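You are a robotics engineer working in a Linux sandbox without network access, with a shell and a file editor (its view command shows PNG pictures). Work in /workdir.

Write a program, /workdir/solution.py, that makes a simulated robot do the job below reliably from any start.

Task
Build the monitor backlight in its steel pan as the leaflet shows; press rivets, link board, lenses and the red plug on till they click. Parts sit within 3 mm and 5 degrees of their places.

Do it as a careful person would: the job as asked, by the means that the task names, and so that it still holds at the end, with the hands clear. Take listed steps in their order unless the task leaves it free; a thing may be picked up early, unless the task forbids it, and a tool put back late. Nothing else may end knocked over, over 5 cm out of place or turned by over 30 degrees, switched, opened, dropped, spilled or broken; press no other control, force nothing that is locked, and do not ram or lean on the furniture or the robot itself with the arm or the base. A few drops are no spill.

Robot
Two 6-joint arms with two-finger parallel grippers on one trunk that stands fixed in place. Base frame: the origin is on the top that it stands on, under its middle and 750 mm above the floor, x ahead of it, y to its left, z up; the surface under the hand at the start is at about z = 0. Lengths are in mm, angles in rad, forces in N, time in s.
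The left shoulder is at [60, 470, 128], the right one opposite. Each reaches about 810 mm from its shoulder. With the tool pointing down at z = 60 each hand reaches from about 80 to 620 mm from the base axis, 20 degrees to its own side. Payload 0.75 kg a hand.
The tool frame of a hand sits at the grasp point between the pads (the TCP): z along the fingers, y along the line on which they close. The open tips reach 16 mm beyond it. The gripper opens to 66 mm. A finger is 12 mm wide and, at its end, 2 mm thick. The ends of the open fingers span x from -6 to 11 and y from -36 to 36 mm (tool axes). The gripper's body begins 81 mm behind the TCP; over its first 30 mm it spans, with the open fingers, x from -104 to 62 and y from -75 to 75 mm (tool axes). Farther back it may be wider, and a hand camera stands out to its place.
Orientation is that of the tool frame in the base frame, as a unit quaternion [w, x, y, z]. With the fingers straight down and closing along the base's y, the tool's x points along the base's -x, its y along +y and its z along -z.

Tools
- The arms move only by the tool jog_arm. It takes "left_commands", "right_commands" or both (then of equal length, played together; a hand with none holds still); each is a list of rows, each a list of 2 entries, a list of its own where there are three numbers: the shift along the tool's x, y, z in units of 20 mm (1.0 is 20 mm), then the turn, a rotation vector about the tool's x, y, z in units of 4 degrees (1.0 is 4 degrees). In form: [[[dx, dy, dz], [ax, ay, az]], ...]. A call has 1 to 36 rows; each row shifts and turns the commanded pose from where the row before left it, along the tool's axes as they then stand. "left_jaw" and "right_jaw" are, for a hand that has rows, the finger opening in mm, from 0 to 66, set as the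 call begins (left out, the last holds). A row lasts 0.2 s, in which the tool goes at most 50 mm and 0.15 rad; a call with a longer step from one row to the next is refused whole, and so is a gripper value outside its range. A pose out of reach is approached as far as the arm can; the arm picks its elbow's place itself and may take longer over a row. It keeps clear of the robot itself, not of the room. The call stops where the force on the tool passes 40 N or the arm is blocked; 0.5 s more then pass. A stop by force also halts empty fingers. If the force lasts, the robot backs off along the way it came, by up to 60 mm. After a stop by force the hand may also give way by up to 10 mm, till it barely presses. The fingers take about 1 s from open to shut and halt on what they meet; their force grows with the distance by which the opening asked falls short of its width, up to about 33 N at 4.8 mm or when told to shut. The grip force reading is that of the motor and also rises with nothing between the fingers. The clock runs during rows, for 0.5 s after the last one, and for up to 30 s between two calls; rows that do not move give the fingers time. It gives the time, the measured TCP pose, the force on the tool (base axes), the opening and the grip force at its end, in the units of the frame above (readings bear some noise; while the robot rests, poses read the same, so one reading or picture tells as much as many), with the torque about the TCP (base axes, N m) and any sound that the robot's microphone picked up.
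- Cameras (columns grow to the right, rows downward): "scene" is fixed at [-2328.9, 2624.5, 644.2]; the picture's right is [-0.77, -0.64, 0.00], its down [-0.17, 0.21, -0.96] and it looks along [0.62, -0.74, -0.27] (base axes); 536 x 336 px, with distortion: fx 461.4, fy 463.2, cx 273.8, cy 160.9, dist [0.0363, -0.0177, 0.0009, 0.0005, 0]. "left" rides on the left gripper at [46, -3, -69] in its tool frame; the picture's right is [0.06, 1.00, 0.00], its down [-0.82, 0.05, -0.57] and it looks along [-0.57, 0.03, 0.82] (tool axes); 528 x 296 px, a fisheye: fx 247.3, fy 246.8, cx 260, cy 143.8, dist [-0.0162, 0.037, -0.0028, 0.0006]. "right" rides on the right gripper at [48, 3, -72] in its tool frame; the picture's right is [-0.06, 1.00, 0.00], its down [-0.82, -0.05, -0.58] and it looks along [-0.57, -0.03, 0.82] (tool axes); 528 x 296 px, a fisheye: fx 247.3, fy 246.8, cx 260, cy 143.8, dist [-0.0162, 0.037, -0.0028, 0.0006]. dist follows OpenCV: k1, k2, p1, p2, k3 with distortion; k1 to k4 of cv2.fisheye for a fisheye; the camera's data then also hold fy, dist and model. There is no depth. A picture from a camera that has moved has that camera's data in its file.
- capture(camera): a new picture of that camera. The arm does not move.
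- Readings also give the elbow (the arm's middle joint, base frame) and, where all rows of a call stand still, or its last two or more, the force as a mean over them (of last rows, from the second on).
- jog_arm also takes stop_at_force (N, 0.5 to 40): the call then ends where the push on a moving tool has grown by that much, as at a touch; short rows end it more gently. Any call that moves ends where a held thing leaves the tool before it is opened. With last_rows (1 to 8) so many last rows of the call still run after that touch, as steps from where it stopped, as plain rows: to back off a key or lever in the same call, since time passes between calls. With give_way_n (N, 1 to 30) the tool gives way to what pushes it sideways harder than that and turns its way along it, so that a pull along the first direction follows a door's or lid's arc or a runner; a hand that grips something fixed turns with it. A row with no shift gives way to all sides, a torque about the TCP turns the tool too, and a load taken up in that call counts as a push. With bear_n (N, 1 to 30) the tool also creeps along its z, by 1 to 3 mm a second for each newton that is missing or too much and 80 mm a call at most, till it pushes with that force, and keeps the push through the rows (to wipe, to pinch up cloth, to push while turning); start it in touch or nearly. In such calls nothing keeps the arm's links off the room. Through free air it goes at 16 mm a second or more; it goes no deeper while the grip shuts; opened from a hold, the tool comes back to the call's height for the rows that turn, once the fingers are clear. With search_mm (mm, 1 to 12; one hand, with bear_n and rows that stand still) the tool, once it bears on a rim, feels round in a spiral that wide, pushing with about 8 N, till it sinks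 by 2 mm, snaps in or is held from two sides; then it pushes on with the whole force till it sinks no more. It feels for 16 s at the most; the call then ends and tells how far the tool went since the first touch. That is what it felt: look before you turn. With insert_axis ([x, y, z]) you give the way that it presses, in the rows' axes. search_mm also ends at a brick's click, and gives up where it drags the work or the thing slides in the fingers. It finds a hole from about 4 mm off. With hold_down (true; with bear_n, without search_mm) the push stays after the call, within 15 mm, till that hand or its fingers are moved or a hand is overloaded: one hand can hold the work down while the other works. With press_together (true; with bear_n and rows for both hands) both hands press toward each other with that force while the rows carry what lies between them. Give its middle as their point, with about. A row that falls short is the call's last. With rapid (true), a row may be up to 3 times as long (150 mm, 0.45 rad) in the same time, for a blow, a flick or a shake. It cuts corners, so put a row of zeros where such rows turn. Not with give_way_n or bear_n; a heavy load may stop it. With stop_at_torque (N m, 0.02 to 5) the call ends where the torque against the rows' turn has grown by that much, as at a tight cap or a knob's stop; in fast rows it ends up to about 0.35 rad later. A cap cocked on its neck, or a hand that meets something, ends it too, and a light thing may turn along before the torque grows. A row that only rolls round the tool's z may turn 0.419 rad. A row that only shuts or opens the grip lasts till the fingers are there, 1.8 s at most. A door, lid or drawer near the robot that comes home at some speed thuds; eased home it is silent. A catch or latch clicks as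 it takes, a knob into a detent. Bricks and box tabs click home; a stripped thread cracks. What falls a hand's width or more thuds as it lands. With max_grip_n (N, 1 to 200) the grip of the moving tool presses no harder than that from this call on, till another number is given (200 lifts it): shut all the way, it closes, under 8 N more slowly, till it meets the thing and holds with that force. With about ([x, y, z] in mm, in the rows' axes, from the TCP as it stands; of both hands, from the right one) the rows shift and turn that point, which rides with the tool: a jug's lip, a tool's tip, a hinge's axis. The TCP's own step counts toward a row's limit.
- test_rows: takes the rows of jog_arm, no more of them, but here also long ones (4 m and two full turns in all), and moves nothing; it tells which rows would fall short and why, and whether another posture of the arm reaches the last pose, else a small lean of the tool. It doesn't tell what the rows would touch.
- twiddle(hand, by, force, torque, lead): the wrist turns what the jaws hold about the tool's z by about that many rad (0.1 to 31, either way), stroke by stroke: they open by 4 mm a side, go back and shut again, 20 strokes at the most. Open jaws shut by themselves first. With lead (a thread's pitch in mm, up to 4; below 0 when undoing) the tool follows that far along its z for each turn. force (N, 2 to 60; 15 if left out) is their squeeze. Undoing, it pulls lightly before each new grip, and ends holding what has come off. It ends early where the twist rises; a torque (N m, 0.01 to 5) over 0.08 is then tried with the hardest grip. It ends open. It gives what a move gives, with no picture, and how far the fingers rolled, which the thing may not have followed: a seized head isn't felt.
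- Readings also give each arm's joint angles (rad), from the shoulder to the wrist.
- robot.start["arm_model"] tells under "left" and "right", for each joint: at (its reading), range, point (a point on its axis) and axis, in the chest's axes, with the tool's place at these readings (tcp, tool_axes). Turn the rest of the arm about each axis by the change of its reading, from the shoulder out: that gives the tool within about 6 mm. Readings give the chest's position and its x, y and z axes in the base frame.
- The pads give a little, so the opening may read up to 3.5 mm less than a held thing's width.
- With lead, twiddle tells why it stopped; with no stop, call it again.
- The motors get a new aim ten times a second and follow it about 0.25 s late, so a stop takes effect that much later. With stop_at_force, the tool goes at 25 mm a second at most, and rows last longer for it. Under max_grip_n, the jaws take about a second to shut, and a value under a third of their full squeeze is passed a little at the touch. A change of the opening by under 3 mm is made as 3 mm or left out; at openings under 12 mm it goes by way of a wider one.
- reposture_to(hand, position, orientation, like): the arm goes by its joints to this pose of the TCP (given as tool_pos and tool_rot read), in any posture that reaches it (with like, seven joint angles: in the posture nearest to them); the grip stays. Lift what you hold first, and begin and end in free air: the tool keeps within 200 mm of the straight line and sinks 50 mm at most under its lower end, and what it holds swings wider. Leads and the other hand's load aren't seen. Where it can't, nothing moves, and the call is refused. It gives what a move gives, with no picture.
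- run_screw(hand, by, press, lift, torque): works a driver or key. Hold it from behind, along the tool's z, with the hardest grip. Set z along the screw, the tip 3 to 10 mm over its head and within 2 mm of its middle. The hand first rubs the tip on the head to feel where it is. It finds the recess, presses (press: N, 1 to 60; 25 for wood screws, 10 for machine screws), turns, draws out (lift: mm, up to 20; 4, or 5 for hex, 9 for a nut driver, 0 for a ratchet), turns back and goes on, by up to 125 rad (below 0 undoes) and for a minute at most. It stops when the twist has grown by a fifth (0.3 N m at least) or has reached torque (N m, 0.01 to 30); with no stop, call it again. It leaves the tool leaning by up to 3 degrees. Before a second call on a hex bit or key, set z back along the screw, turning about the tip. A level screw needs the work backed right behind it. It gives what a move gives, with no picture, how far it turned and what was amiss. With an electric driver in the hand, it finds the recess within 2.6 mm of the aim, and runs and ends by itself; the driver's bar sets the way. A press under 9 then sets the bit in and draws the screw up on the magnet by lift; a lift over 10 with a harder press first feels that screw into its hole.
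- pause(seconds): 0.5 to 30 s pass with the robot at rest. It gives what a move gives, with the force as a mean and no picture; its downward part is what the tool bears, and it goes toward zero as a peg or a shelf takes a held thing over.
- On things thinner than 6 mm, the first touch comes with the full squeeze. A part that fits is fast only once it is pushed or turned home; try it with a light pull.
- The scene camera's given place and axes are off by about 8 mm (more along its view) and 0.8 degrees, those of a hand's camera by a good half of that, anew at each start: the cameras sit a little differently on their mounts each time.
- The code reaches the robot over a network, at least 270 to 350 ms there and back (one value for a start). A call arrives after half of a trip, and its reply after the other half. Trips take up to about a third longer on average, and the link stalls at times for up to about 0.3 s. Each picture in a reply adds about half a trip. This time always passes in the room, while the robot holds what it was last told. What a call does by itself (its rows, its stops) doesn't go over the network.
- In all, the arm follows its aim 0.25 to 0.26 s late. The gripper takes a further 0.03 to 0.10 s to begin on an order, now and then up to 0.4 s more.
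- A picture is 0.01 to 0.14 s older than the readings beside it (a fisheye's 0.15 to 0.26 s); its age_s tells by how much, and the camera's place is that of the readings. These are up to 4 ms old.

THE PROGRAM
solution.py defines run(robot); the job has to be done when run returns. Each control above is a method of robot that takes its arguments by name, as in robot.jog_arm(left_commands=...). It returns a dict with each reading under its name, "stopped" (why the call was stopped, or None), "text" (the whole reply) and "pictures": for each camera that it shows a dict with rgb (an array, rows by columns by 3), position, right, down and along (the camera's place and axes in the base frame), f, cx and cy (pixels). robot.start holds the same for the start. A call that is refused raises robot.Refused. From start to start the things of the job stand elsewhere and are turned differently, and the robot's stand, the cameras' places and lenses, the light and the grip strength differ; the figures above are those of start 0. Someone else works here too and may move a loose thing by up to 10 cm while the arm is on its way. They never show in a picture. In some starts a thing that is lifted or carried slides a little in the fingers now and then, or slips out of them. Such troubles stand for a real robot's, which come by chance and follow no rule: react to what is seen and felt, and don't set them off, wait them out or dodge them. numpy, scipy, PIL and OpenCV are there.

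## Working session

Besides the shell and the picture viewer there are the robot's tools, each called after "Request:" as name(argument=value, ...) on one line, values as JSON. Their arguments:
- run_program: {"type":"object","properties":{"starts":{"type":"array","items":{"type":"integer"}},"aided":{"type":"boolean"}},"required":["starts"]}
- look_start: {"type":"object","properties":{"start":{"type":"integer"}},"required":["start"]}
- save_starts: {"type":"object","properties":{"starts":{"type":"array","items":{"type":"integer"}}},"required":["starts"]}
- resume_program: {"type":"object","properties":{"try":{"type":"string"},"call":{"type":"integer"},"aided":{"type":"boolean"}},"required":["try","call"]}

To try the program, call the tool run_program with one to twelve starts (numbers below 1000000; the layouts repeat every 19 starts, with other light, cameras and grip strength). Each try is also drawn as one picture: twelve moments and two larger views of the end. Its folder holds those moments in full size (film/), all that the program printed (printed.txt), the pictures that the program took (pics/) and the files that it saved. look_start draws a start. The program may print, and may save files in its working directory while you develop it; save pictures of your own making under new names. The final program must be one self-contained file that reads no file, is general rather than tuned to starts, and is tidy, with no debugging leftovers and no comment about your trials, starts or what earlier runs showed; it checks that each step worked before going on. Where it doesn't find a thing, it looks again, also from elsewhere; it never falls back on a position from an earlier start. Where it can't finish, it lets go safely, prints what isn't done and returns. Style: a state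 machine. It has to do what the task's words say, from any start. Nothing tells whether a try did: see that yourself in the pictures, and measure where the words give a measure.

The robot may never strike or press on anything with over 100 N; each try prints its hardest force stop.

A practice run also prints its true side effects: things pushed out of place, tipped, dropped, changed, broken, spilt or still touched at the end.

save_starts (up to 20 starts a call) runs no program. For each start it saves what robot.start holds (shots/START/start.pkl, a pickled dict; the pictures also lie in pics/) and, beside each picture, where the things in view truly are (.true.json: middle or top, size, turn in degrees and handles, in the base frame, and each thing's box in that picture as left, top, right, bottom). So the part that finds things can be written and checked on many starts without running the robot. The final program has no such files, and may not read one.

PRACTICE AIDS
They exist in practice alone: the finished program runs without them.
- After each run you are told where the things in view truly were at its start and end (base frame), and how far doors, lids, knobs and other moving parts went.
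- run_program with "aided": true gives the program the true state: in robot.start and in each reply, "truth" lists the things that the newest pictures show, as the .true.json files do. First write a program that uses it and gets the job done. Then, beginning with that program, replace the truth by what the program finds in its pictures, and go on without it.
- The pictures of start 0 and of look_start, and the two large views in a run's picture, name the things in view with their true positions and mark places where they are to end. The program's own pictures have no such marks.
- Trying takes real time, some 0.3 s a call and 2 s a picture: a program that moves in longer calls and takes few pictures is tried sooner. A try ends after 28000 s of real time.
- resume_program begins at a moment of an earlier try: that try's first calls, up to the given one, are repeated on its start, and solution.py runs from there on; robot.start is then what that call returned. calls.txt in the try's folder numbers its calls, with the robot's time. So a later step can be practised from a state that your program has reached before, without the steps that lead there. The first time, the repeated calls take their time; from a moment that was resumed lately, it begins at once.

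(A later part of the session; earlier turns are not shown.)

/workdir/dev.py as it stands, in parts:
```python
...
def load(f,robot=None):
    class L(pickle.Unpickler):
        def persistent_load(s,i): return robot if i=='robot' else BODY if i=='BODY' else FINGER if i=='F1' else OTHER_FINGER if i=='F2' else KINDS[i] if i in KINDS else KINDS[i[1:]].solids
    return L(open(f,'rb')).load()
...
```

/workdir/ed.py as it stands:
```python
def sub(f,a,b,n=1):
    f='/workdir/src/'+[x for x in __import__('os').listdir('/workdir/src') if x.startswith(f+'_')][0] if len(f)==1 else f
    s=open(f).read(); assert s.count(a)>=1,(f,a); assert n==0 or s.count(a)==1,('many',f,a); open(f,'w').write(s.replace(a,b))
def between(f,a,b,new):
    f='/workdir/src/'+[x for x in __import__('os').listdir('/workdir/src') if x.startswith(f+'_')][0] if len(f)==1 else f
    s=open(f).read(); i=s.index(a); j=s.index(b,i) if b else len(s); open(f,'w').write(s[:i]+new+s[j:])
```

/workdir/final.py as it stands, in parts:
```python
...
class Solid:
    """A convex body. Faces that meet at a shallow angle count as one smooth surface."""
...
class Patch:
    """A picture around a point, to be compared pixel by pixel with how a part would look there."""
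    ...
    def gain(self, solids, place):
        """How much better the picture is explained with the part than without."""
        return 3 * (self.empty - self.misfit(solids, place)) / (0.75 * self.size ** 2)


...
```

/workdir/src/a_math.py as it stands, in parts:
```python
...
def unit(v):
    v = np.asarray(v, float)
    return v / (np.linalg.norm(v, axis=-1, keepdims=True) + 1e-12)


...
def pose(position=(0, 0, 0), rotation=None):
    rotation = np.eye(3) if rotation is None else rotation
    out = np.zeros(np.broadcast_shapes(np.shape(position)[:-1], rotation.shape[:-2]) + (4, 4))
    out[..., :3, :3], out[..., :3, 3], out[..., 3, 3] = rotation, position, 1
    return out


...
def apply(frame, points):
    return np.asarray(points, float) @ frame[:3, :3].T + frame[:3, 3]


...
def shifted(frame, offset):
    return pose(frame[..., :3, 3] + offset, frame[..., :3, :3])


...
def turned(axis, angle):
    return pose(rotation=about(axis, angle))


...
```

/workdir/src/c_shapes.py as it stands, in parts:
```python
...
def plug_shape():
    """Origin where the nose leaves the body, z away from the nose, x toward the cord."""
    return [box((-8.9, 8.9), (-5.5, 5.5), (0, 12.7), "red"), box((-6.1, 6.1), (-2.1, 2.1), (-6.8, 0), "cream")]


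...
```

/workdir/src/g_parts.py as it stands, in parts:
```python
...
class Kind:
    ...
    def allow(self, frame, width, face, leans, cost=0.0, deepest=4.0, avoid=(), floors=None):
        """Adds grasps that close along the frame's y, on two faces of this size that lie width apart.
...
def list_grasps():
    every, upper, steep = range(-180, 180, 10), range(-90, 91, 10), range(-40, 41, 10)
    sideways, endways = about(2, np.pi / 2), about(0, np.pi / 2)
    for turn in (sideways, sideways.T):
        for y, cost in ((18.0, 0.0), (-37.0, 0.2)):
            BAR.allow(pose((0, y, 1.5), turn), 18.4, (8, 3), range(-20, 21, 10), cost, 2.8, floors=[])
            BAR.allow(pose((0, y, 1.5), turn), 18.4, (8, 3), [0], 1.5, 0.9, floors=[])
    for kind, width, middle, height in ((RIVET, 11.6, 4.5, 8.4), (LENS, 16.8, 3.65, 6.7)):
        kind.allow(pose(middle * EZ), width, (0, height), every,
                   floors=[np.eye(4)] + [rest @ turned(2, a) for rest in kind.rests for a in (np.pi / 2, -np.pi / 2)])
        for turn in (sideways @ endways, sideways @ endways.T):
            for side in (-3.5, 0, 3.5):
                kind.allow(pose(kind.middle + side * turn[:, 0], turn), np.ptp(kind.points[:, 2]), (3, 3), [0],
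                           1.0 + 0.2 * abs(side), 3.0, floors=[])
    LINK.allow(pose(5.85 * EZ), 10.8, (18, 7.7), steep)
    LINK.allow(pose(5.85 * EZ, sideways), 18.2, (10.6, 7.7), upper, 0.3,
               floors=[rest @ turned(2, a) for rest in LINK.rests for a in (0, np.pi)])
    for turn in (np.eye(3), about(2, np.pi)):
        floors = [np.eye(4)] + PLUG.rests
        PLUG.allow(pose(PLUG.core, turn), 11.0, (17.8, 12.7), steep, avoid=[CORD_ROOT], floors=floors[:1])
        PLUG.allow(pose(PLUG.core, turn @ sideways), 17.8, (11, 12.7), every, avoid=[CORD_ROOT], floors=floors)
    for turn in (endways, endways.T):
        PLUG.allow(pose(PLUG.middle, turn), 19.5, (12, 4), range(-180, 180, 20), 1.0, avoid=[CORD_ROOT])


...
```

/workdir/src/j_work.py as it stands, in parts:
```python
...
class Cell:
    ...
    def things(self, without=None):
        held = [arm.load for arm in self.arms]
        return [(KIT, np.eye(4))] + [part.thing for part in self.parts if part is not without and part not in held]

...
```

View /workdir/v/a.png

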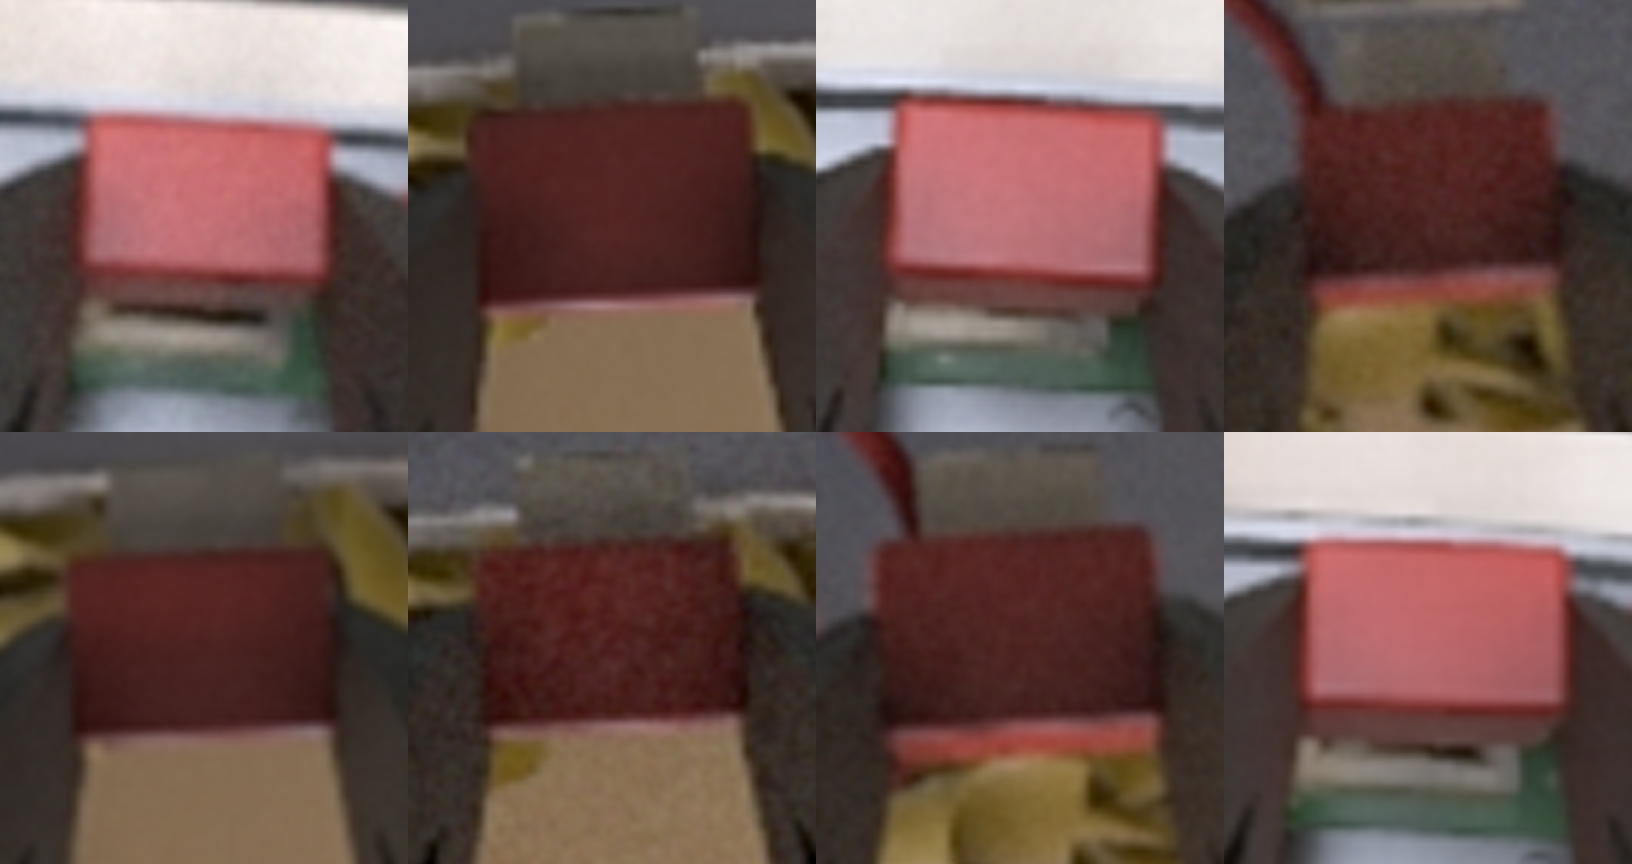

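```bash
cd /workdir && python3 - <<'EOF'
from ed import *
sub('t102.py',"    else:\n","    elif m<0: P=[(np.array((hx,hy,h/2))-r*(1-e))*(x,y,z)+(0,0,h/2) for x in (-1,1) for y in (-1,1) for z in (-1,1) for e in np.eye(3)]\n    else:\n")
EOF
python3 t102.py "[(9,6,13,.7,-1),(8.9,5.9,13,.7,-1),(8.9,5.8,12.8,.6,-1),(8.9,5.8,12.8,.7,-1),(8.9,5.85,12.7,.7,-1),(8.9,5.9,12.8,.8,-1),(8.9,5.8,12.8,.5,-1),(8.9,5.8,12.8,.6,1),(8.9,5.85,12.8,.7,1),(8.9,5.85,12.8,.7,-1,7),(8.9,5.85,12.8,.7,-1,6.5)]"
```

```text
(9, 6, 13, 0.7, -1) [0.891, 0.054, 1.902] top [0.895, 0.034, 0.798, 0.408] 1.8 side [0.851, 0.049, -2.387, 0.985] 3.6
(8.9, 5.9, 13, 0.7, -1) [0.872, 0.056, 1.89] top [0.907, 0.031, -0.09, 0.429] 1.6 side [0.845, 0.049, -2.465, 0.985] 3.6
(8.9, 5.8, 12.8, 0.6, -1) [0.89, 0.057, 1.897] top [0.871, 0.038, 0.216, 0.407] 1.7 side [0.847, 0.051, -2.363, 0.997] 3.2
(8.9, 5.8, 12.8, 0.7, -1) [0.868, 0.06, 1.877] top [0.898, 0.037, -0.637, 0.429] 1.6 side [0.824, 0.05, -1.6, 1.0] 3.0
(8.9, 5.85, 12.7, 0.7, -1) [0.859, 0.061, 1.867] top [0.906, 0.032, -0.27, 0.428] 1.6 side [0.813, 0.055, -0.783, 1.014] 2.3
(8.9, 5.9, 12.8, 0.8, -1) [0.848, 0.058, 1.857] top [0.915, 0.029, -0.592, 0.439] 1.7 side [0.826, 0.054, -1.466, 1.004] 2.5
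(8.9, 5.8, 12.8, 0.5, -1) [0.903, 0.051, 1.912] top [0.865, 0.04, 0.875, 0.391] 1.7 side [0.853, 0.053, -2.925, 0.991] 3.6
(8.9, 5.8, 12.8, 0.6, 1) [0.891, 0.056, 1.903] top [0.864, 0.033, 0.145, 0.37] 1.8 side [0.846, 0.048, -2.509, 0.99] 3.3
(8.9, 5.85, 12.8, 0.7, 1) [0.878, 0.06, 1.886] top [0.856, 0.032, -0.195, 0.379] 1.7 side [0.814, 0.049, -1.727, 0.993] 3.2
(8.9, 5.85, 12.8, 0.7, -1, 7) [0.861, 0.063, 1.869] top [0.904, 0.033, -0.281, 0.427] 1.6 side [0.83, 0.048, -1.328, 1.01] 2.0
(8.9, 5.85, 12.8, 0.7, -1, 6.5) [0.871, 0.057, 1.87] top [0.904, 0.033, -0.281, 0.426] 1.6 side [0.825, 0.049, -0.699, 1.016] 2.6
```

```bash
cd /workdir && python3 - <<'EOF'
from ed import *
sub('c','''    return [box((-8.9, 8.9), (-5.5, 5.5), (0, 12.7), "red"), box(''','''    half, corners = np.array([8.95, 5.9, 6.43]), box((-1, 1), (-1, 1), (-1, 1), "red").points
    body = [corner * (half - 0.7 * (1 - face)) + half * EZ for corner in corners for face in np.eye(3)]
    return [Solid(body, "red"), box(''')
sub('g','PLUG.allow(pose(PLUG.core, turn), 11.0, (17.8, 12.7)','PLUG.allow(pose(PLUG.core, turn), 11.8, (17.8, 12.7)')
EOF
cat > t103.py <<'EOF'
from dev import *
sg=lambda P:round(np.arctan2(P[1,2],P[2,2])/DEG)
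for f in sorted(glob.glob('/tmp/heldp/*.pkl')):
    job,p,c,tilt,yaw=load(f); arm=job.arm; pri=arm.tip@arm.hold; things=job.cell.things()
    if abs(arm.opening-16.8)>1 or '_126_' in f or '_112_' in f and f[-5]=='0': continue
    core=apply(pri,PLUG.core); pivot=pose(core,arm.tip[:3,:3]); across=unit(np.cross(core-p.frame[:3,3],arm.tip[:3,1]))
    patch=Patch(p,core,PLUG.reach+9,things,True); coarse=Patch(p,core,PLUG.reach+9,things,False); T=[]; t0=time.time()
    for pitch in np.arange(-108,109,12):
        st=pivot@turned(1,pitch*DEG)@inv(pivot)@pri
        st=max((shifted(st,d*across) for d in np.arange(-6,6.1,1.5)),key=lambda q:coarse.gain(PLUG.solids,q))
        fit=Fit([p],[(PLUG.solids,st)],things,pose(apply(st,PLUG.core),arm.tip[:3,:3]),(1.5,.4,1.5,.01,.1,.02),((2,3),(1,3),(1,2)),2.0); e=fit.motion@st
        T.append((0.6*fit.support+patch.gain(PLUG.solids,e),fit.support,e,coarse.gain(PLUG.solids,e)))
    T.sort(key=merit_of,reverse=True); K=[]
    for t in T:
        if all(abs(sg(t[2])-sg(k[2]))>7 for k in K): K.append(t)
    print(f[11:-4],'T',tilt,'pri',sg(pri),(c-apply(K[0][2],PLUG.middle)).round()[1:].astype(int),*[f'| {sg(e)} {m:.2f} s{s*100:.0f} c{g:.2f}' for m,s,e,g in K[:3]])
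EOF
python3 t103.py > /tmp/o103.txt; wc -l /tmp/o103.txt; cat /tmp/o103.txt | cut -c3-
```

```text
56 /tmp/o103.txt
1_100_965_1 T 1 pri 0 [ 0 -2] | 0 1.34 s85 c1.42 | -94 1.26 s84 c1.15 | -72 1.22 s79 c1.45
1_100_985_0 T 2 pri 0 [ 2 -1] | -1 1.28 s73 c1.06 | -93 1.21 s76 c1.09 | -72 1.10 s72 c1.19
1_101_574_1 T 2 pri -1 [1 0] | 2 1.40 s86 c1.30 | -10 1.32 s79 c1.19 | -72 1.30 s82 c1.33
1_102_563_1 T 1 pri 0 [ 2 -2] | -82 1.48 s74 c1.62 | -4 1.44 s84 c1.57 | 8 1.40 s71 c1.55
1_103_755_1 T 1 pri -1 [-2  2] | -8 1.07 s98 c0.49 | 2 0.84 s84 c0.34 | -81 0.71 s74 c0.24
1_106_518_1 T 3 pri -1 [-1  1] | -6 1.00 s92 c0.24 | 2 0.81 s79 c0.13 | -91 0.64 s64 c0.07
1_106_602_1 T 1 pri 0 [-1  0] | 2 1.55 s88 c1.49 | -77 1.52 s84 c1.52 | 26 1.37 s64 c1.48
1_107_764_1 T 5 pri -1 [-5 -2] | -84 1.56 s82 c1.20 | 9 1.52 s88 c1.20 | -74 1.47 s79 c1.26
1_95_749_1 T 6 pri 0 [0 1] | 2 0.71 s73 c0.19 | 41 0.63 s49 c0.44 | 49 0.54 s43 c0.43
1_95_849_0 T 1 pri 0 [ 2 -2] | 85 0.71 s66 c0.54 | 21 0.62 s65 c0.37 | 72 0.42 s40 c0.47
1_95_923_0 T 4 pri 0 [4 4] | 84 0.67 s57 c0.51 | 40 0.53 s50 c0.56 | 69 0.49 s43 c0.50
1_95_992_0 T 3 pri 0 [4 3] | 69 0.70 s54 c0.55 | 55 0.69 s52 c0.68 | 113 0.58 s54 c0.67
1_96_624_1 T 0 pri 0 [-2  1] | -10 1.05 s99 c0.10 | 2 0.92 s92 c0.05 | -89 0.86 s82 c0.01
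1_97_604_1 T 2 pri 0 [ 0 -1] | -1 1.18 s95 c0.59 | -12 1.09 s91 c0.61 | -89 0.85 s60 c0.45
1_98_526_1 T 1 pri 0 [-1  0] | 0 1.51 s86 c1.43 | -77 1.42 s86 c1.48 | 25 1.40 s76 c1.42
1_99_580_1 T 2 pri 0 [ 0 -1] | -1 1.19 s93 c0.23 | -14 1.15 s98 c0.19 | -89 0.97 s85 c0.12
2_108_495_1 T 1 pri 0 [1 0] | -1 1.02 s90 c0.20 | -11 0.95 s81 c0.21 | 11 0.72 s82 c0.07
2_109_617_1 T 1 pri 0 [0 0] | 2 1.50 s82 c1.59 | -79 1.38 s61 c1.65 | 28 1.31 s57 c1.51
2_109_659_0 T 15 pri 0 [1 0] | -13 1.70 s80 c1.68 | -83 1.52 s83 c1.62 | 6 1.52 s74 c1.67
2_109_673_0 T 1 pri 0 [2 0] | 2 1.36 s88 c1.17 | -91 1.23 s78 c1.18 | 20 1.08 s80 c1.06
2_109_694_0 T 7 pri 0 [1 0] | -3 1.42 s87 c1.55 | -82 1.20 s78 c1.38 | -72 1.11 s87 c1.37
2_110_570_1 T 1 pri 0 [0 1] | 9 1.39 s81 c1.53 | -78 1.39 s79 c1.71 | 32 1.24 s57 c1.65
2_111_534_1 T 3 pri 0 [-1  1] | -11 0.94 s96 c0.08 | -1 0.86 s84 c0.11 | -89 0.67 s66 c0.00
2_112_735_1 T 5 pri 0 [0 1] | 7 0.86 s85 c0.65 | 18 0.71 s73 c0.52 | -8 0.70 s67 c0.96
2_112_959_1 T 3 pri 0 [-1 -3] | -1 1.17 s77 c1.00 | -10 1.16 s71 c1.05 | 75 1.12 s65 c1.02
2_113_627_1 T 7 pri 0 [1 0] | -9 2.26 s93 c1.87 | 83 2.06 s92 c1.82 | 93 1.95 s79 c1.72
2_114_795_1 T 32 pri 0 [ 0 -1] | -35 1.54 s89 c1.41 | 51 1.37 s78 c1.16 | 65 1.35 s69 c1.42
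2_114_831_1 T 101 pri -1 [ 0 -1] | -102 1.33 s68 c0.73 | -72 1.22 s68 c0.77 | -91 1.20 s64 c0.66
2_119_542_1 T 1 pri 0 [1 0] | 1 1.32 s81 c1.22 | -92 1.26 s78 c1.17 | -72 1.25 s84 c1.27
2_119_579_1 T 5 pri 0 [ 1 -1] | 5 1.22 s74 c1.00 | 49 1.15 s63 c1.26 | -5 1.12 s58 c1.27
2_122_496_1 T 3 pri -1 [-1  1] | -4 0.93 s96 c-0.04 | 9 0.59 s77 c-0.19 | -99 0.57 s66 c-0.14
2_122_571_1 T 2 pri 0 [0 0] | -2 1.34 s89 c0.78 | -13 1.23 s76 c0.89 | 7 1.18 s90 c0.54
2_123_501_1 T 1 pri -1 [-1  0] | -8 1.09 s93 c0.05 | 1 1.04 s97 c-0.00 | -98 0.82 s63 c-0.04
2_124_654_1 T 1 pri -1 [-2  3] | -14 0.96 s91 c0.29 | -1 0.95 s80 c0.38 | -83 0.78 s78 c0.23
3_131_231_1 T 1 pri -1 [ 0 -1] | 0 1.05 s96 c0.04 | -13 0.93 s86 c-0.00 | -101 0.75 s70 c0.00
3_131_387_1 T 1 pri -1 [-1  2] | -4 0.98 s90 c0.24 | -91 0.75 s80 c0.07 | -22 0.64 s86 c0.01
3_133_226_1 T 26 pri 0 [-1  1] | -28 0.96 s91 c0.08 | -13 0.76 s78 c0.28 | 0 0.75 s80 c0.05
3_133_259_0 T 61 pri 0 [ 0 -1] | -60 1.84 s89 c1.94 | 26 1.72 s91 c1.85 | -48 1.50 s80 c1.70
3_133_273_0 T 72 pri 0 [0 0] | -69 2.04 s94 c2.07 | 15 1.94 s92 c1.98 | -10 1.67 s80 c1.69
3_133_287_0 T 75 pri 0 [0 0] | -72 1.99 s94 c1.91 | 13 1.87 s93 c1.84 | -17 1.66 s78 c1.65
3_133_345_1 T 4 pri 0 [2 0] | 23 0.93 s90 c0.65 | 2 0.91 s92 c0.38 | 13 0.82 s78 c0.34
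3_135_228_1 T 1 pri -1 [0 0] | -1 0.90 s92 c0.04 | -18 0.71 s93 c-0.07 | -99 0.67 s74 c-0.07
3_136_406_1 T 2 pri 0 [-3  3] | -9 0.90 s73 c0.53 | 3 0.83 s77 c0.34 | 11 0.70 s80 c0.22
3_144_204_1 T 23 pri 0 [ 0 -1] | 21 1.03 s97 c0.56 | -9 0.87 s83 c0.35 | 44 0.77 s77 c0.46
3_144_273_0 T 38 pri 0 [-5 -1] | -52 0.96 s84 c1.14 | 39 0.92 s77 c1.18 | 47 0.84 s74 c1.24
3_144_335_0 T 41 pri 0 [ 0 -2] | 38 0.93 s93 c1.05 | -56 0.79 s92 c0.89 | -3 0.65 s76 c0.70
3_144_386_0 T 44 pri 0 [ 0 -1] | 49 1.11 s87 c1.53 | -49 1.04 s77 c1.47 | -37 0.95 s67 c1.37
3_144_591_1 T 7 pri 0 [-3 -3] | -81 1.44 s85 c1.31 | 4 1.41 s82 c1.51 | -13 1.32 s72 c1.40
3_145_240_1 T 3 pri 0 [ 0 -1] | -2 0.96 s99 c0.12 | -89 0.65 s67 c-0.09 | -81 0.52 s79 c-0.20
3_145_273_0 T 25 pri 0 [ 3 -1] | -7 1.38 s92 c1.40 | -28 1.17 s79 c0.99 | 81 1.17 s83 c0.97
3_145_288_0 T 35 pri 0 [1 0] | -35 1.80 s88 c1.44 | 50 1.76 s70 c1.69 | 31 1.39 s60 c1.53
3_145_327_1 T 104 pri -1 [2 0] | -92 0.98 s86 c0.23 | -108 0.89 s87 c0.20 | -23 0.84 s92 c0.12
3_145_345_0 T 99 pri 0 [0 1] | -98 1.05 s92 c0.35 | -108 0.86 s88 c0.29 | -19 0.71 s96 c-0.13
3_145_364_0 T 94 pri 0 [1 1] | -91 0.96 s94 c0.31 | -82 0.78 s83 c0.27 | -106 0.74 s81 c0.28
3_145_378_0 T 95 pri 0 [0 1] | -101 0.91 s92 c-0.00 | -80 0.79 s78 c-0.04 | -12 0.67 s95 c-0.43
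3_145_461_1 T 2 pri 0 [ 1 -1] | 0 2.71 s91 c2.66 | 74 2.30 s62 c2.34 | 88 2.19 s74 c2.25
```

```bash
cd /workdir; ls; wc -l src/*; cat solution.py; cat stub.py
```

```text
__pycache__
bak
base.py
build.py
crop.py
dev.py
e1.py
e2.py
e3.py
e4.py
ed.py
exp.py
final.py
fing.pkl
fing2.pkl
geo.py
kit1.pkl
lay.py
lg.sh
mont.py
p1.py
p2.py
pics
pl.sh
runs
shots
solution.py
src
start0
stub.py
t1.py
t10.py
t100.py
t101.py
t102.py
t103.py
t11.py
t12.py
t13.py
t14.py
t15.py
t16.py
t17.py
t18.py
t19.py
t2.py
t20.py
t21.py
t22.py
t3.py
t30.py
t31.py
t32.py
t33.py
t34.py
t35.py
t36.py
t37.py
t38.py
t39.py
t4.py
t40.py
t41.py
t42.py
t43.py
t44.py
t45.py
t46.py
t47.py
t48.py
t49.py
t5.py
t50.py
t51.py
t52.py
t53.py
t54.py
t55.py
t56.py
t57.py
t58.py
t59.py
t6.py
t60.py
t61.py
t62.py
t63.py
t64.py
t65.py
t66.py
t7.py
t70.py
t71.py
t72.py
t73.py
t74.py
t75.py
t76.py
t77.py
t78.py
t79.py
t8.py
t80.py
t81.py
t82.py
t83.py
t84.py
t9.py
t90.py
t91.py
t92.py
t93.py
t94.py
t95.py
t96.py
t97.py
t98.py
t99.py
tr.py
v
      0 src/__pycache__
    106 src/a_math.py
    382 src/b_vision.py
    106 src/c_shapes.py
     95 src/d_arm.py
    194 src/e_move.py
    104 src/f_cell.py
    197 src/g_parts.py
    281 src/h_plan.py
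      6 src/head.txt
    306 src/i_find.py
    224 src/j_work.py
    382 src/k_job.py
   2383 total
import os,sys; os.environ['OPENBLAS_NUM_THREADS']='1'; sys.path.insert(0,'/workdir')
from dev import *
def run(robot):
    harness(robot,skip=(RIVET,LENS))
import os,sys; os.environ['OPENBLAS_NUM_THREADS']='1'; sys.path.insert(0,'/workdir')
from dev import *
def run(robot):
    harness(robot)
```

```bash
cd /workdir; cat src/k_job.py
```

```text
from j_work import *
# ---------------------------------------------------------------- the job


class State(Enum):
    CALIBRATE = auto()      # find the kit, and each arm's errors
    SURVEY = auto()         # look over the table for parts that are not known
    CHOOSE = auto()         # take the next seat, and a part for it or one that is in the way
    INSPECT = auto()        # look closely at that part
    GRASP = auto()
    LAY = auto()            # put it down on the board, to take it anew or to have it out of the way
    ALIGN = auto()          # hold it over its seat and measure both
    FIT = auto()            # feel it into its seat
    PUSH = auto()           # push it home
    LINE_UP = auto()        # swing a bar, by the rivet that is in its hole, till that hole is over the pan's
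    CHECK = auto()          # see that it has stayed there
    PRESS = auto()          # push it home with the fingertips
    AUDIT = auto()          # look over the whole build
    RECOVER = auto()        # after a move that was stopped or a part that slipped
    GIVE_UP = auto()
    FINISH = auto()


# How often a state may come up on the way to one seat.
PATIENCE = {State.CALIBRATE: 3, State.SURVEY: 6, State.CHOOSE: 24, State.INSPECT: 24, State.ALIGN: 14,
            State.RECOVER: 10}
TAPS, ROUNDS, SWINGS, PRESSES, AUDITS = 8, 4, 4, 2, 3


class Job:
    def __init__(self, robot):
        self.cell = Cell(robot)
        self.seats = self.cell.seats
        self.seat = self.part = self.move = self.cord = None
        self.arm, self.pictures = self.cell.arms[0], []
        self.visits = dict.fromkeys(State, 0)
        self.rounds = self.swings = self.presses = self.audits = self.progress = 0

    def run(self, state=State.CALIBRATE):
        while state:
            self.visits[state] += 1
            if self.visits[state] > PATIENCE.get(state, np.inf):
                state = State.GIVE_UP
            try:
                state = getattr(self, state.name.lower())()
            except Interrupted as reason:
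                print(f"{state.name.capitalize()} was interrupted: {reason}")
                state = {State.GIVE_UP: State.FINISH, State.FINISH: None}.get(state, State.RECOVER)
        undone = [seat.kind.name for seat in self.seats if not seat.part]
        print(f"Not done: {', '.join(undone)}." if undone else "The backlight is built.")

    @property
    def clicked(self):
        return self.cell.link.clicked

    @property
    def height(self):
        """How high the held part is above its target."""
        return (self.arm.tip @ self.arm.hold - self.move.target)[2, 3]

    def shun(self):
        """Has the present part taken in another way next time."""
        if self.move and self.move.part is self.part:
            self.part.shunned.append((self.move.arm.side, self.move.pick))

    def calibrate(self):
        cell, self.pictures = self.cell, []
        for arm in cell.arms[::-1]:
            cell.park(arm)
        for arm in cell.arms:
            pictures = cell.calibrate(arm, 15 + 25 * (self.visits[State.CALIBRATE] - 1))
            cell.park(arm)
            if not pictures:
                return State.CALIBRATE
            self.pictures += pictures
        cell.floor = Ground([(KIT, np.eye(4))] + surroundings(cell.arms))
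        return State.SURVEY

    def survey(self):
        cell, again = self.cell, self.visits[State.SURVEY] - 1
        spots = np.array(OVERVIEWS + WIDER_VIEWS * (again > 0)) + 35 * about(2, 2.4 * again)[:2, 0] * (again > 0)
        pictures, self.pictures = self.pictures + cell.overviews(spots, 25 * (again % 3) * (-1) ** again), []
        if again > 2:
            cell.refuted = []
        cell.take_stock(pictures)
        return State.SURVEY if not again and any(cell.missing(kind) for kind in LOOKS) else State.CHOOSE

    def choose(self):
        cell, self.presses = self.cell, 0
        self.seat = next((seat for seat in self.seats if not seat.part), None)
        if not self.seat:
            return State.AUDIT
        loose = [part for part in cell.parts if not part.seated]
        parts = ([part for part in loose if part.in_pan and len(part.shunned) < 4]
                 or [part for part in loose if part.kind is self.seat.kind])
        if not parts:
            return State.SURVEY
        self.part = min(parts, key=self.effort) if len(parts) > 1 else parts[0]
        return State.INSPECT

    def effort(self, part):
        if part.kind is not self.seat.kind:
            return -1.0
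        move = plan_move(self.cell.arms, part, self.seat.place, self.cell.ground(part), stops=False)
        return min(move.cost if move else np.inf, 2 * REGRASP) + 2.0 * len(part.shunned)

    def inspect(self):
        cell, part, expected = self.cell, self.part, self.part.middle
        pictures = cell.close_views(part, (0, 0, 40, -40)[self.visits[State.INSPECT] % 4])
        if not cell.find_again(part, pictures):
            cell.doubt(part)
            cell.parts.remove(part)
            self.pictures = pictures
            return State.SURVEY
        if norm(part.middle - expected) > 15:
            return State.INSPECT
        if not self.seat.on.part:
            return State.CHOOSE
        if part.kind is PLUG:
            pictures += cell.overviews([(part.middle[:2] + 2 * OUTLET[:2]) / 3 + (20, 0)])
            part.place, self.cord = trace_cord(part.place, pictures, cell.ground(part))
        else:
            self.cord = cord_near(part, pictures)
        if part.kind is not self.seat.kind:
            if not part.in_pan:
                return State.CHOOSE
        elif self.seat.holds(part.place):
            if part.home or part.kind is BAR:
                return self.accept()
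            if self.presses < PRESSES:
                return State.PRESS
        return State.GRASP

    def grasp(self):
        cell, part, ground = self.cell, self.part, self.cell.ground(self.part)
        wanted = part.kind is self.seat.kind
        goal = self.seat.place if wanted else next(s for s in self.seats if s.kind is part.kind).drawn
        move = self.move = plan_move(cell.arms, part, goal, ground, self.cord, direct=wanted)
        if not move:
            part.shunned.append((None, np.eye(4)))
            return State.CHOOSE
        arm = self.arm = move.arm
        note("plan", arm.side, move.final, move.cost, [round(np.arctan2(t[2, 0], -t[2, 2]) / DEG) for t in (move.pick, move.target @ move.grasp)], move.opening, move.target[:3, 3])
        way = part.kind.way_out(move.pick)
        cell.travel(arm, shifted(move.pick, 32 * way), jaw=move.opening + 10 * (part.kind is not PLUG))
        arm.lower(shifted(move.pick, 23 * way), way=way)
        merit, place = confirm(part.kind, part.place, [cell.look(arm)], cell.things(part), (1.5, 1.5, 0.2, 0.01, 0.01, 0.05))
        if merit < GLIMPSED:
            self.shun()
            return State.INSPECT
        part.place, move.pick = place, place @ inv(part.place) @ move.pick
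        for leeway in (1.8, 1.8, 4.5):
            arm.lower(shifted(move.pick, -0.2 * EZ), 13, way, move.opening)
            note("at", arm.tip[:3, 3] - move.pick[:3, 3])
            if norm((arm.tip - move.pick)[:3, 3]) < leeway:
                arm.jaws(0)
                break
        note("grip", arm.opening, move.width)
        if abs(arm.opening - (move.width - 1.2)) > 1.5:
            self.shun()
            if arm.opening < 3:
                cell.doubt(part)
            arm.jaws(move.opening)
            arm.rise(30, way)
            return State.INSPECT
        off = log6(inv(arm.tip) @ move.pick)
        arm.load, arm.gripped, arm.hold = part, arm.opening, exp6(off * [1, 0, 1, 0, 1, 0]) @ inv(move.grasp)
        self.rounds, self.presses, cell.link.clicked, part.home = 0, 0, False, False
        return State.ALIGN if move.final else State.LAY

    def lay(self):
        arm = self.arm
        tip = self.move.target @ inv(arm.hold)
        self.cell.travel(arm, shifted(tip, 20 * EZ))
        arm.lower(shifted(tip, 11 * EZ))
        arm.lower(shifted(tip, -0.5 * EZ), 4)
        note("laid", arm.tip[:3, 3] - tip[:3, 3])
        self.part.laid.append(self.move.target)
        self.let_go()
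        return State.INSPECT

    def put_back(self):
        """Makes the place where the part was taken its target again."""
        move, arm = self.move, self.arm
        place = move.pick @ arm.hold
        sunk = self.cell.ground().gap(apply(place, self.part.kind.points), 0)
        move.final, move.target, move.release = False, shifted(place, max(-sunk, 0) * EZ), move.opening
        self.shun()
        return State.LAY

    def let_go(self, force=0.0):
        """Opens the fingers, while they still bear down with this force, and rises."""
        arm = self.arm
        arm.load.place, arm.load = arm.tip @ arm.hold, None
        arm.bear(force)
        arm.jaws(self.move.release)
        arm.rise(28, self.part.kind.way_out(arm.tip))

    def align(self):
        cell, arm, seat = self.cell, self.arm, self.seat
        self.rounds, self.swings = self.rounds + 1, 0
        if self.rounds > ROUNDS:
            return self.put_back()
        tip = shifted(self.move.target @ inv(arm.hold), (seat.kind.entry + (6, 9)[self.rounds % 2 == 0]) * EZ)
        cell.travel(arm, shifted(tip, 9 * EZ))
        arm.lower(tip)
        picture = cell.look(arm)
        held, borne = cell.see_load(arm, picture), cell.see_seat(picture, seat)
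        if seat.kind is RIVET and (not borne and self.rounds > 1 or abs(seat.astray) > 4):
            seat.on.part.seated, seat.on.part = False, None
            return self.put_back()
        if not (held and borne):
            return State.ALIGN
        for tilt in (0, 3, -3, 6, -6):
            self.move.target = seat.like(self.part.place) @ pose(rotation=rot(arm.hold[1, :3] * tilt * DEG))
            if has_room(arm, cell.ground(), shifted(self.move.target @ inv(arm.hold), 0.8 * seat.kind.engaged * EZ)):
                note("tilt", tilt)
                return State.FIT
        return self.put_back()

    def fit(self):
        arm, kind = self.arm, self.seat.kind
        tip, caught, self.seat.tried = self.move.target @ inv(arm.hold), kind.caught, True
        search, low = Search(kind, tip, 0.7 + 0.3 * self.rounds), kind.engaged - 1.5
        for _ in range(TAPS):
            aim = search.best()
            over = arm.lower(shifted(tip, (*aim, low)), max(kind.entry + 3, caught + 4.5) - low)
            landed = arm.tip
            note("tap", aim, (over - tip)[:3, 3], (landed - tip)[:3, 3])
            for force, within in zip(kind.forces, (np.inf, 0.9 * (kind is PLUG))):
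                if caught < self.height < caught + within and not self.clicked:
                    arm.bear(force)
                    note("trial", (arm.tip - tip)[:3, 3], self.clicked)
            if self.height < caught or self.clicked:
                return State.PUSH
            search.missed([(place - tip)[:2, 3] for place in (over, landed)])
            caught = max(caught, self.height - 1.8)
        return State.ALIGN

    def push(self):
        arm, kind, start = self.arm, self.seat.kind, self.arm.tip
        for force in kind.forces:
            tipping = kind is PLUG and norm((arm.tip - start)[:2, 3]) > 2.5
            if not (self.clicked or tipping) and self.height > (1 if kind is BAR else -1.5):
                arm.bear(force)
                note("push", force, (arm.tip @ arm.hold - self.move.target)[:3, 3], self.clicked)
        if self.clicked or (self.plug_is_in() if kind is PLUG else self.height < kind.firm):
            self.let_go(2 if kind is BAR else 5)
            return State.CHECK
        if kind is RIVET and self.height < kind.caught and self.swings < SWINGS:
            return State.LINE_UP
        return State.ALIGN

    def plug_is_in(self):
        """Whether the plug's nose is seen to be in the socket; as it can tip in the fingers, their height won't tell."""
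        cell, seat = self.cell, self.seat
        self.arm.bear(5)
        place, fit = refine(PLUG, shifted(seat.place, 2 * EZ), [cell.look(self.arm)], cell.things(),
                            (1.5, 1.5, 1.5, 0.1, 0.1, 0.05), ((2, 4), (1, 3), (1, 2)))
        note("in?", fit.support, fit.count, log6(inv(seat.place) @ place) * np.repeat([1, 1 / DEG], 3), seat.holds(place))
        return fit.support > 0.6 and seat.holds(place)

    def line_up(self):
        cell, arm, seat = self.cell, self.arm, self.seat
        self.swings += 1
        arm.bear(0)
        cell.see_seat(cell.look(arm), seat)
        shift = -np.clip(seat.astray, -1.5, 1.5) if abs(seat.astray) > 0.35 else 0.6 * (-1) ** self.swings
        before = arm.tip
        arm.slide((shift, 0, 0.4))
        seat.on.part.place = swung(seat.on.part.place, (arm.tip - before)[0, 3])
        return State.PUSH

    def check(self):
        cell, part = self.cell, self.part
        part.place, part.home = self.seat.like(part.place), self.clicked
        if part.home:
            return self.accept()
        if part.kind is BAR or self.presses:
            return State.INSPECT
        merit, place = confirm(part.kind, part.place, [cell.look(self.arm)], cell.things(part),
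                               (0.7, 0.7, 0.7, 0.01, 0.01, 0.01))
        if merit < FOUND + 0.2 or not self.seat.holds(place):
            return State.INSPECT
        part.place = place
        return State.PRESS

    def accept(self):
        """The part is home in its seat. A bar can swing there till its rivet is in."""
        part, seat = self.part, self.seat
        if part.kind is RIVET:
            seat.on.part.place = seat.on.place
        if part.kind is BAR:
            part.place = swung(seat.place, apply(inv(seat.place) @ part.place, (0, BOSS_Y, 0))[0])
        else:
            part.place = seat.like(part.place)
        part.seated, seat.part, self.cell.link.clicked = True, part, False
        taken = sum(bool(each.part) for each in self.seats)
        if taken > self.progress:
            self.progress, self.visits = taken, dict.fromkeys(State, 0)
        return State.CHOOSE

    def press(self):
        cell, part, kind = self.cell, self.part, self.part.kind
        self.presses += 1
        top = np.r_[part.place[:2, 3], self.seat.place[2, 3] + kind.points[:, 2].max()]
        headings, leans = (v.ravel() for v in np.meshgrid(np.arange(24) * np.pi / 12, np.array([0, -15, -30]) * DEG))
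        rotations = pointing(headings, leans)
        tips = pose(top - 4.95 * rotations[..., 0] * (leans < 0)[:, None], rotations)
        costs = np.array([rate_hand(arm, cell.ground(), tips) + 2 * (leans < 0) for arm in cell.arms])
        side, best = np.unravel_index(costs.argmin(), costs.shape)
        if not np.isfinite(costs[side, best]):
            return State.INSPECT
        arm, tip = cell.arms[side], tips[best]
        self.arm = arm
        cell.travel(arm, shifted(tip, 22 * EZ), jaw=7)
        arm.lower(shifted(tip, 13 * EZ))
        arm.lower(shifted(tip, (kind.engaged - 1.5) * EZ), 5)
        note("poke", arm.tip[:3, 3] - tip[:3, 3])
        stands_out = arm.tip[2, 3] - tip[2, 3] > max(kind.firm, kind.engaged) + 2
        for force in () if stands_out else (23, 32):
            if not self.clicked and arm.tip[2, 3] > tip[2, 3] - 2.5:
                arm.bear(force)
                note("poke", force, arm.tip[:3, 3] - tip[:3, 3], self.clicked)
        arm.bear(0)
        arm.rise(14)
        arm.rise(16, jaw=40)
        return State.INSPECT if stands_out else State.CHECK

    def audit(self):
        cell, self.audits = self.cell, self.audits + 1
        pictures = cell.overviews(((0, -60), (0, 55)))
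        for seat in self.seats if self.audits <= AUDITS else ():
            part = seat.part
            if any(other.on is seat for other in self.seats):
                continue
            if not best_views(pictures, part.middle, 1):
                pictures += cell.close_views(part)
            merit, place = confirm(part.kind, part.place, best_views(pictures, part.middle, 2), cell.things(part),
                                   (1, 1, 0.7, 0.01, 0.01, 0.01))
            note("audit", part.kind.name, merit)
            if merit < GLIMPSED or not seat.holds(place):
                self.seat, self.part, seat.part, part.seated = seat, part, None, False
                return State.INSPECT
        return State.FINISH

    def recover(self):
        cell, arm, part = self.cell, self.arm, self.part
        if cell.floor is None:
            return State.CALIBRATE
        cell.link.call("pause", seconds=0.6)
        if arm.load and self.clicked:
            self.let_go(5)
        elif arm.slipped:
            part.place, arm.load = dropped(part.kind, arm.tip @ arm.hold, cell.ground()), None
        for each in cell.arms:
            if each.tip[2, 3] < TRAVEL - 5:
                if not each.load:
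                    each.jaws(each.opening + 5)
                each.rise(TRAVEL - each.tip[2, 3])
        if arm.load:
            return State.ALIGN if self.move.final else State.LAY
        if part not in cell.parts or part.seated:
            return State.CHOOSE
        if self.clicked and part.kind is self.seat.kind:
            return State.CHECK
        self.shun()
        return State.INSPECT

    def give_up(self):
        if self.arm.load:
            self.put_back()
            self.lay()
        return State.FINISH

    def finish(self):
        for arm in self.cell.arms:
            self.cell.park(arm)


def run(robot):
    Job(robot).run()
```

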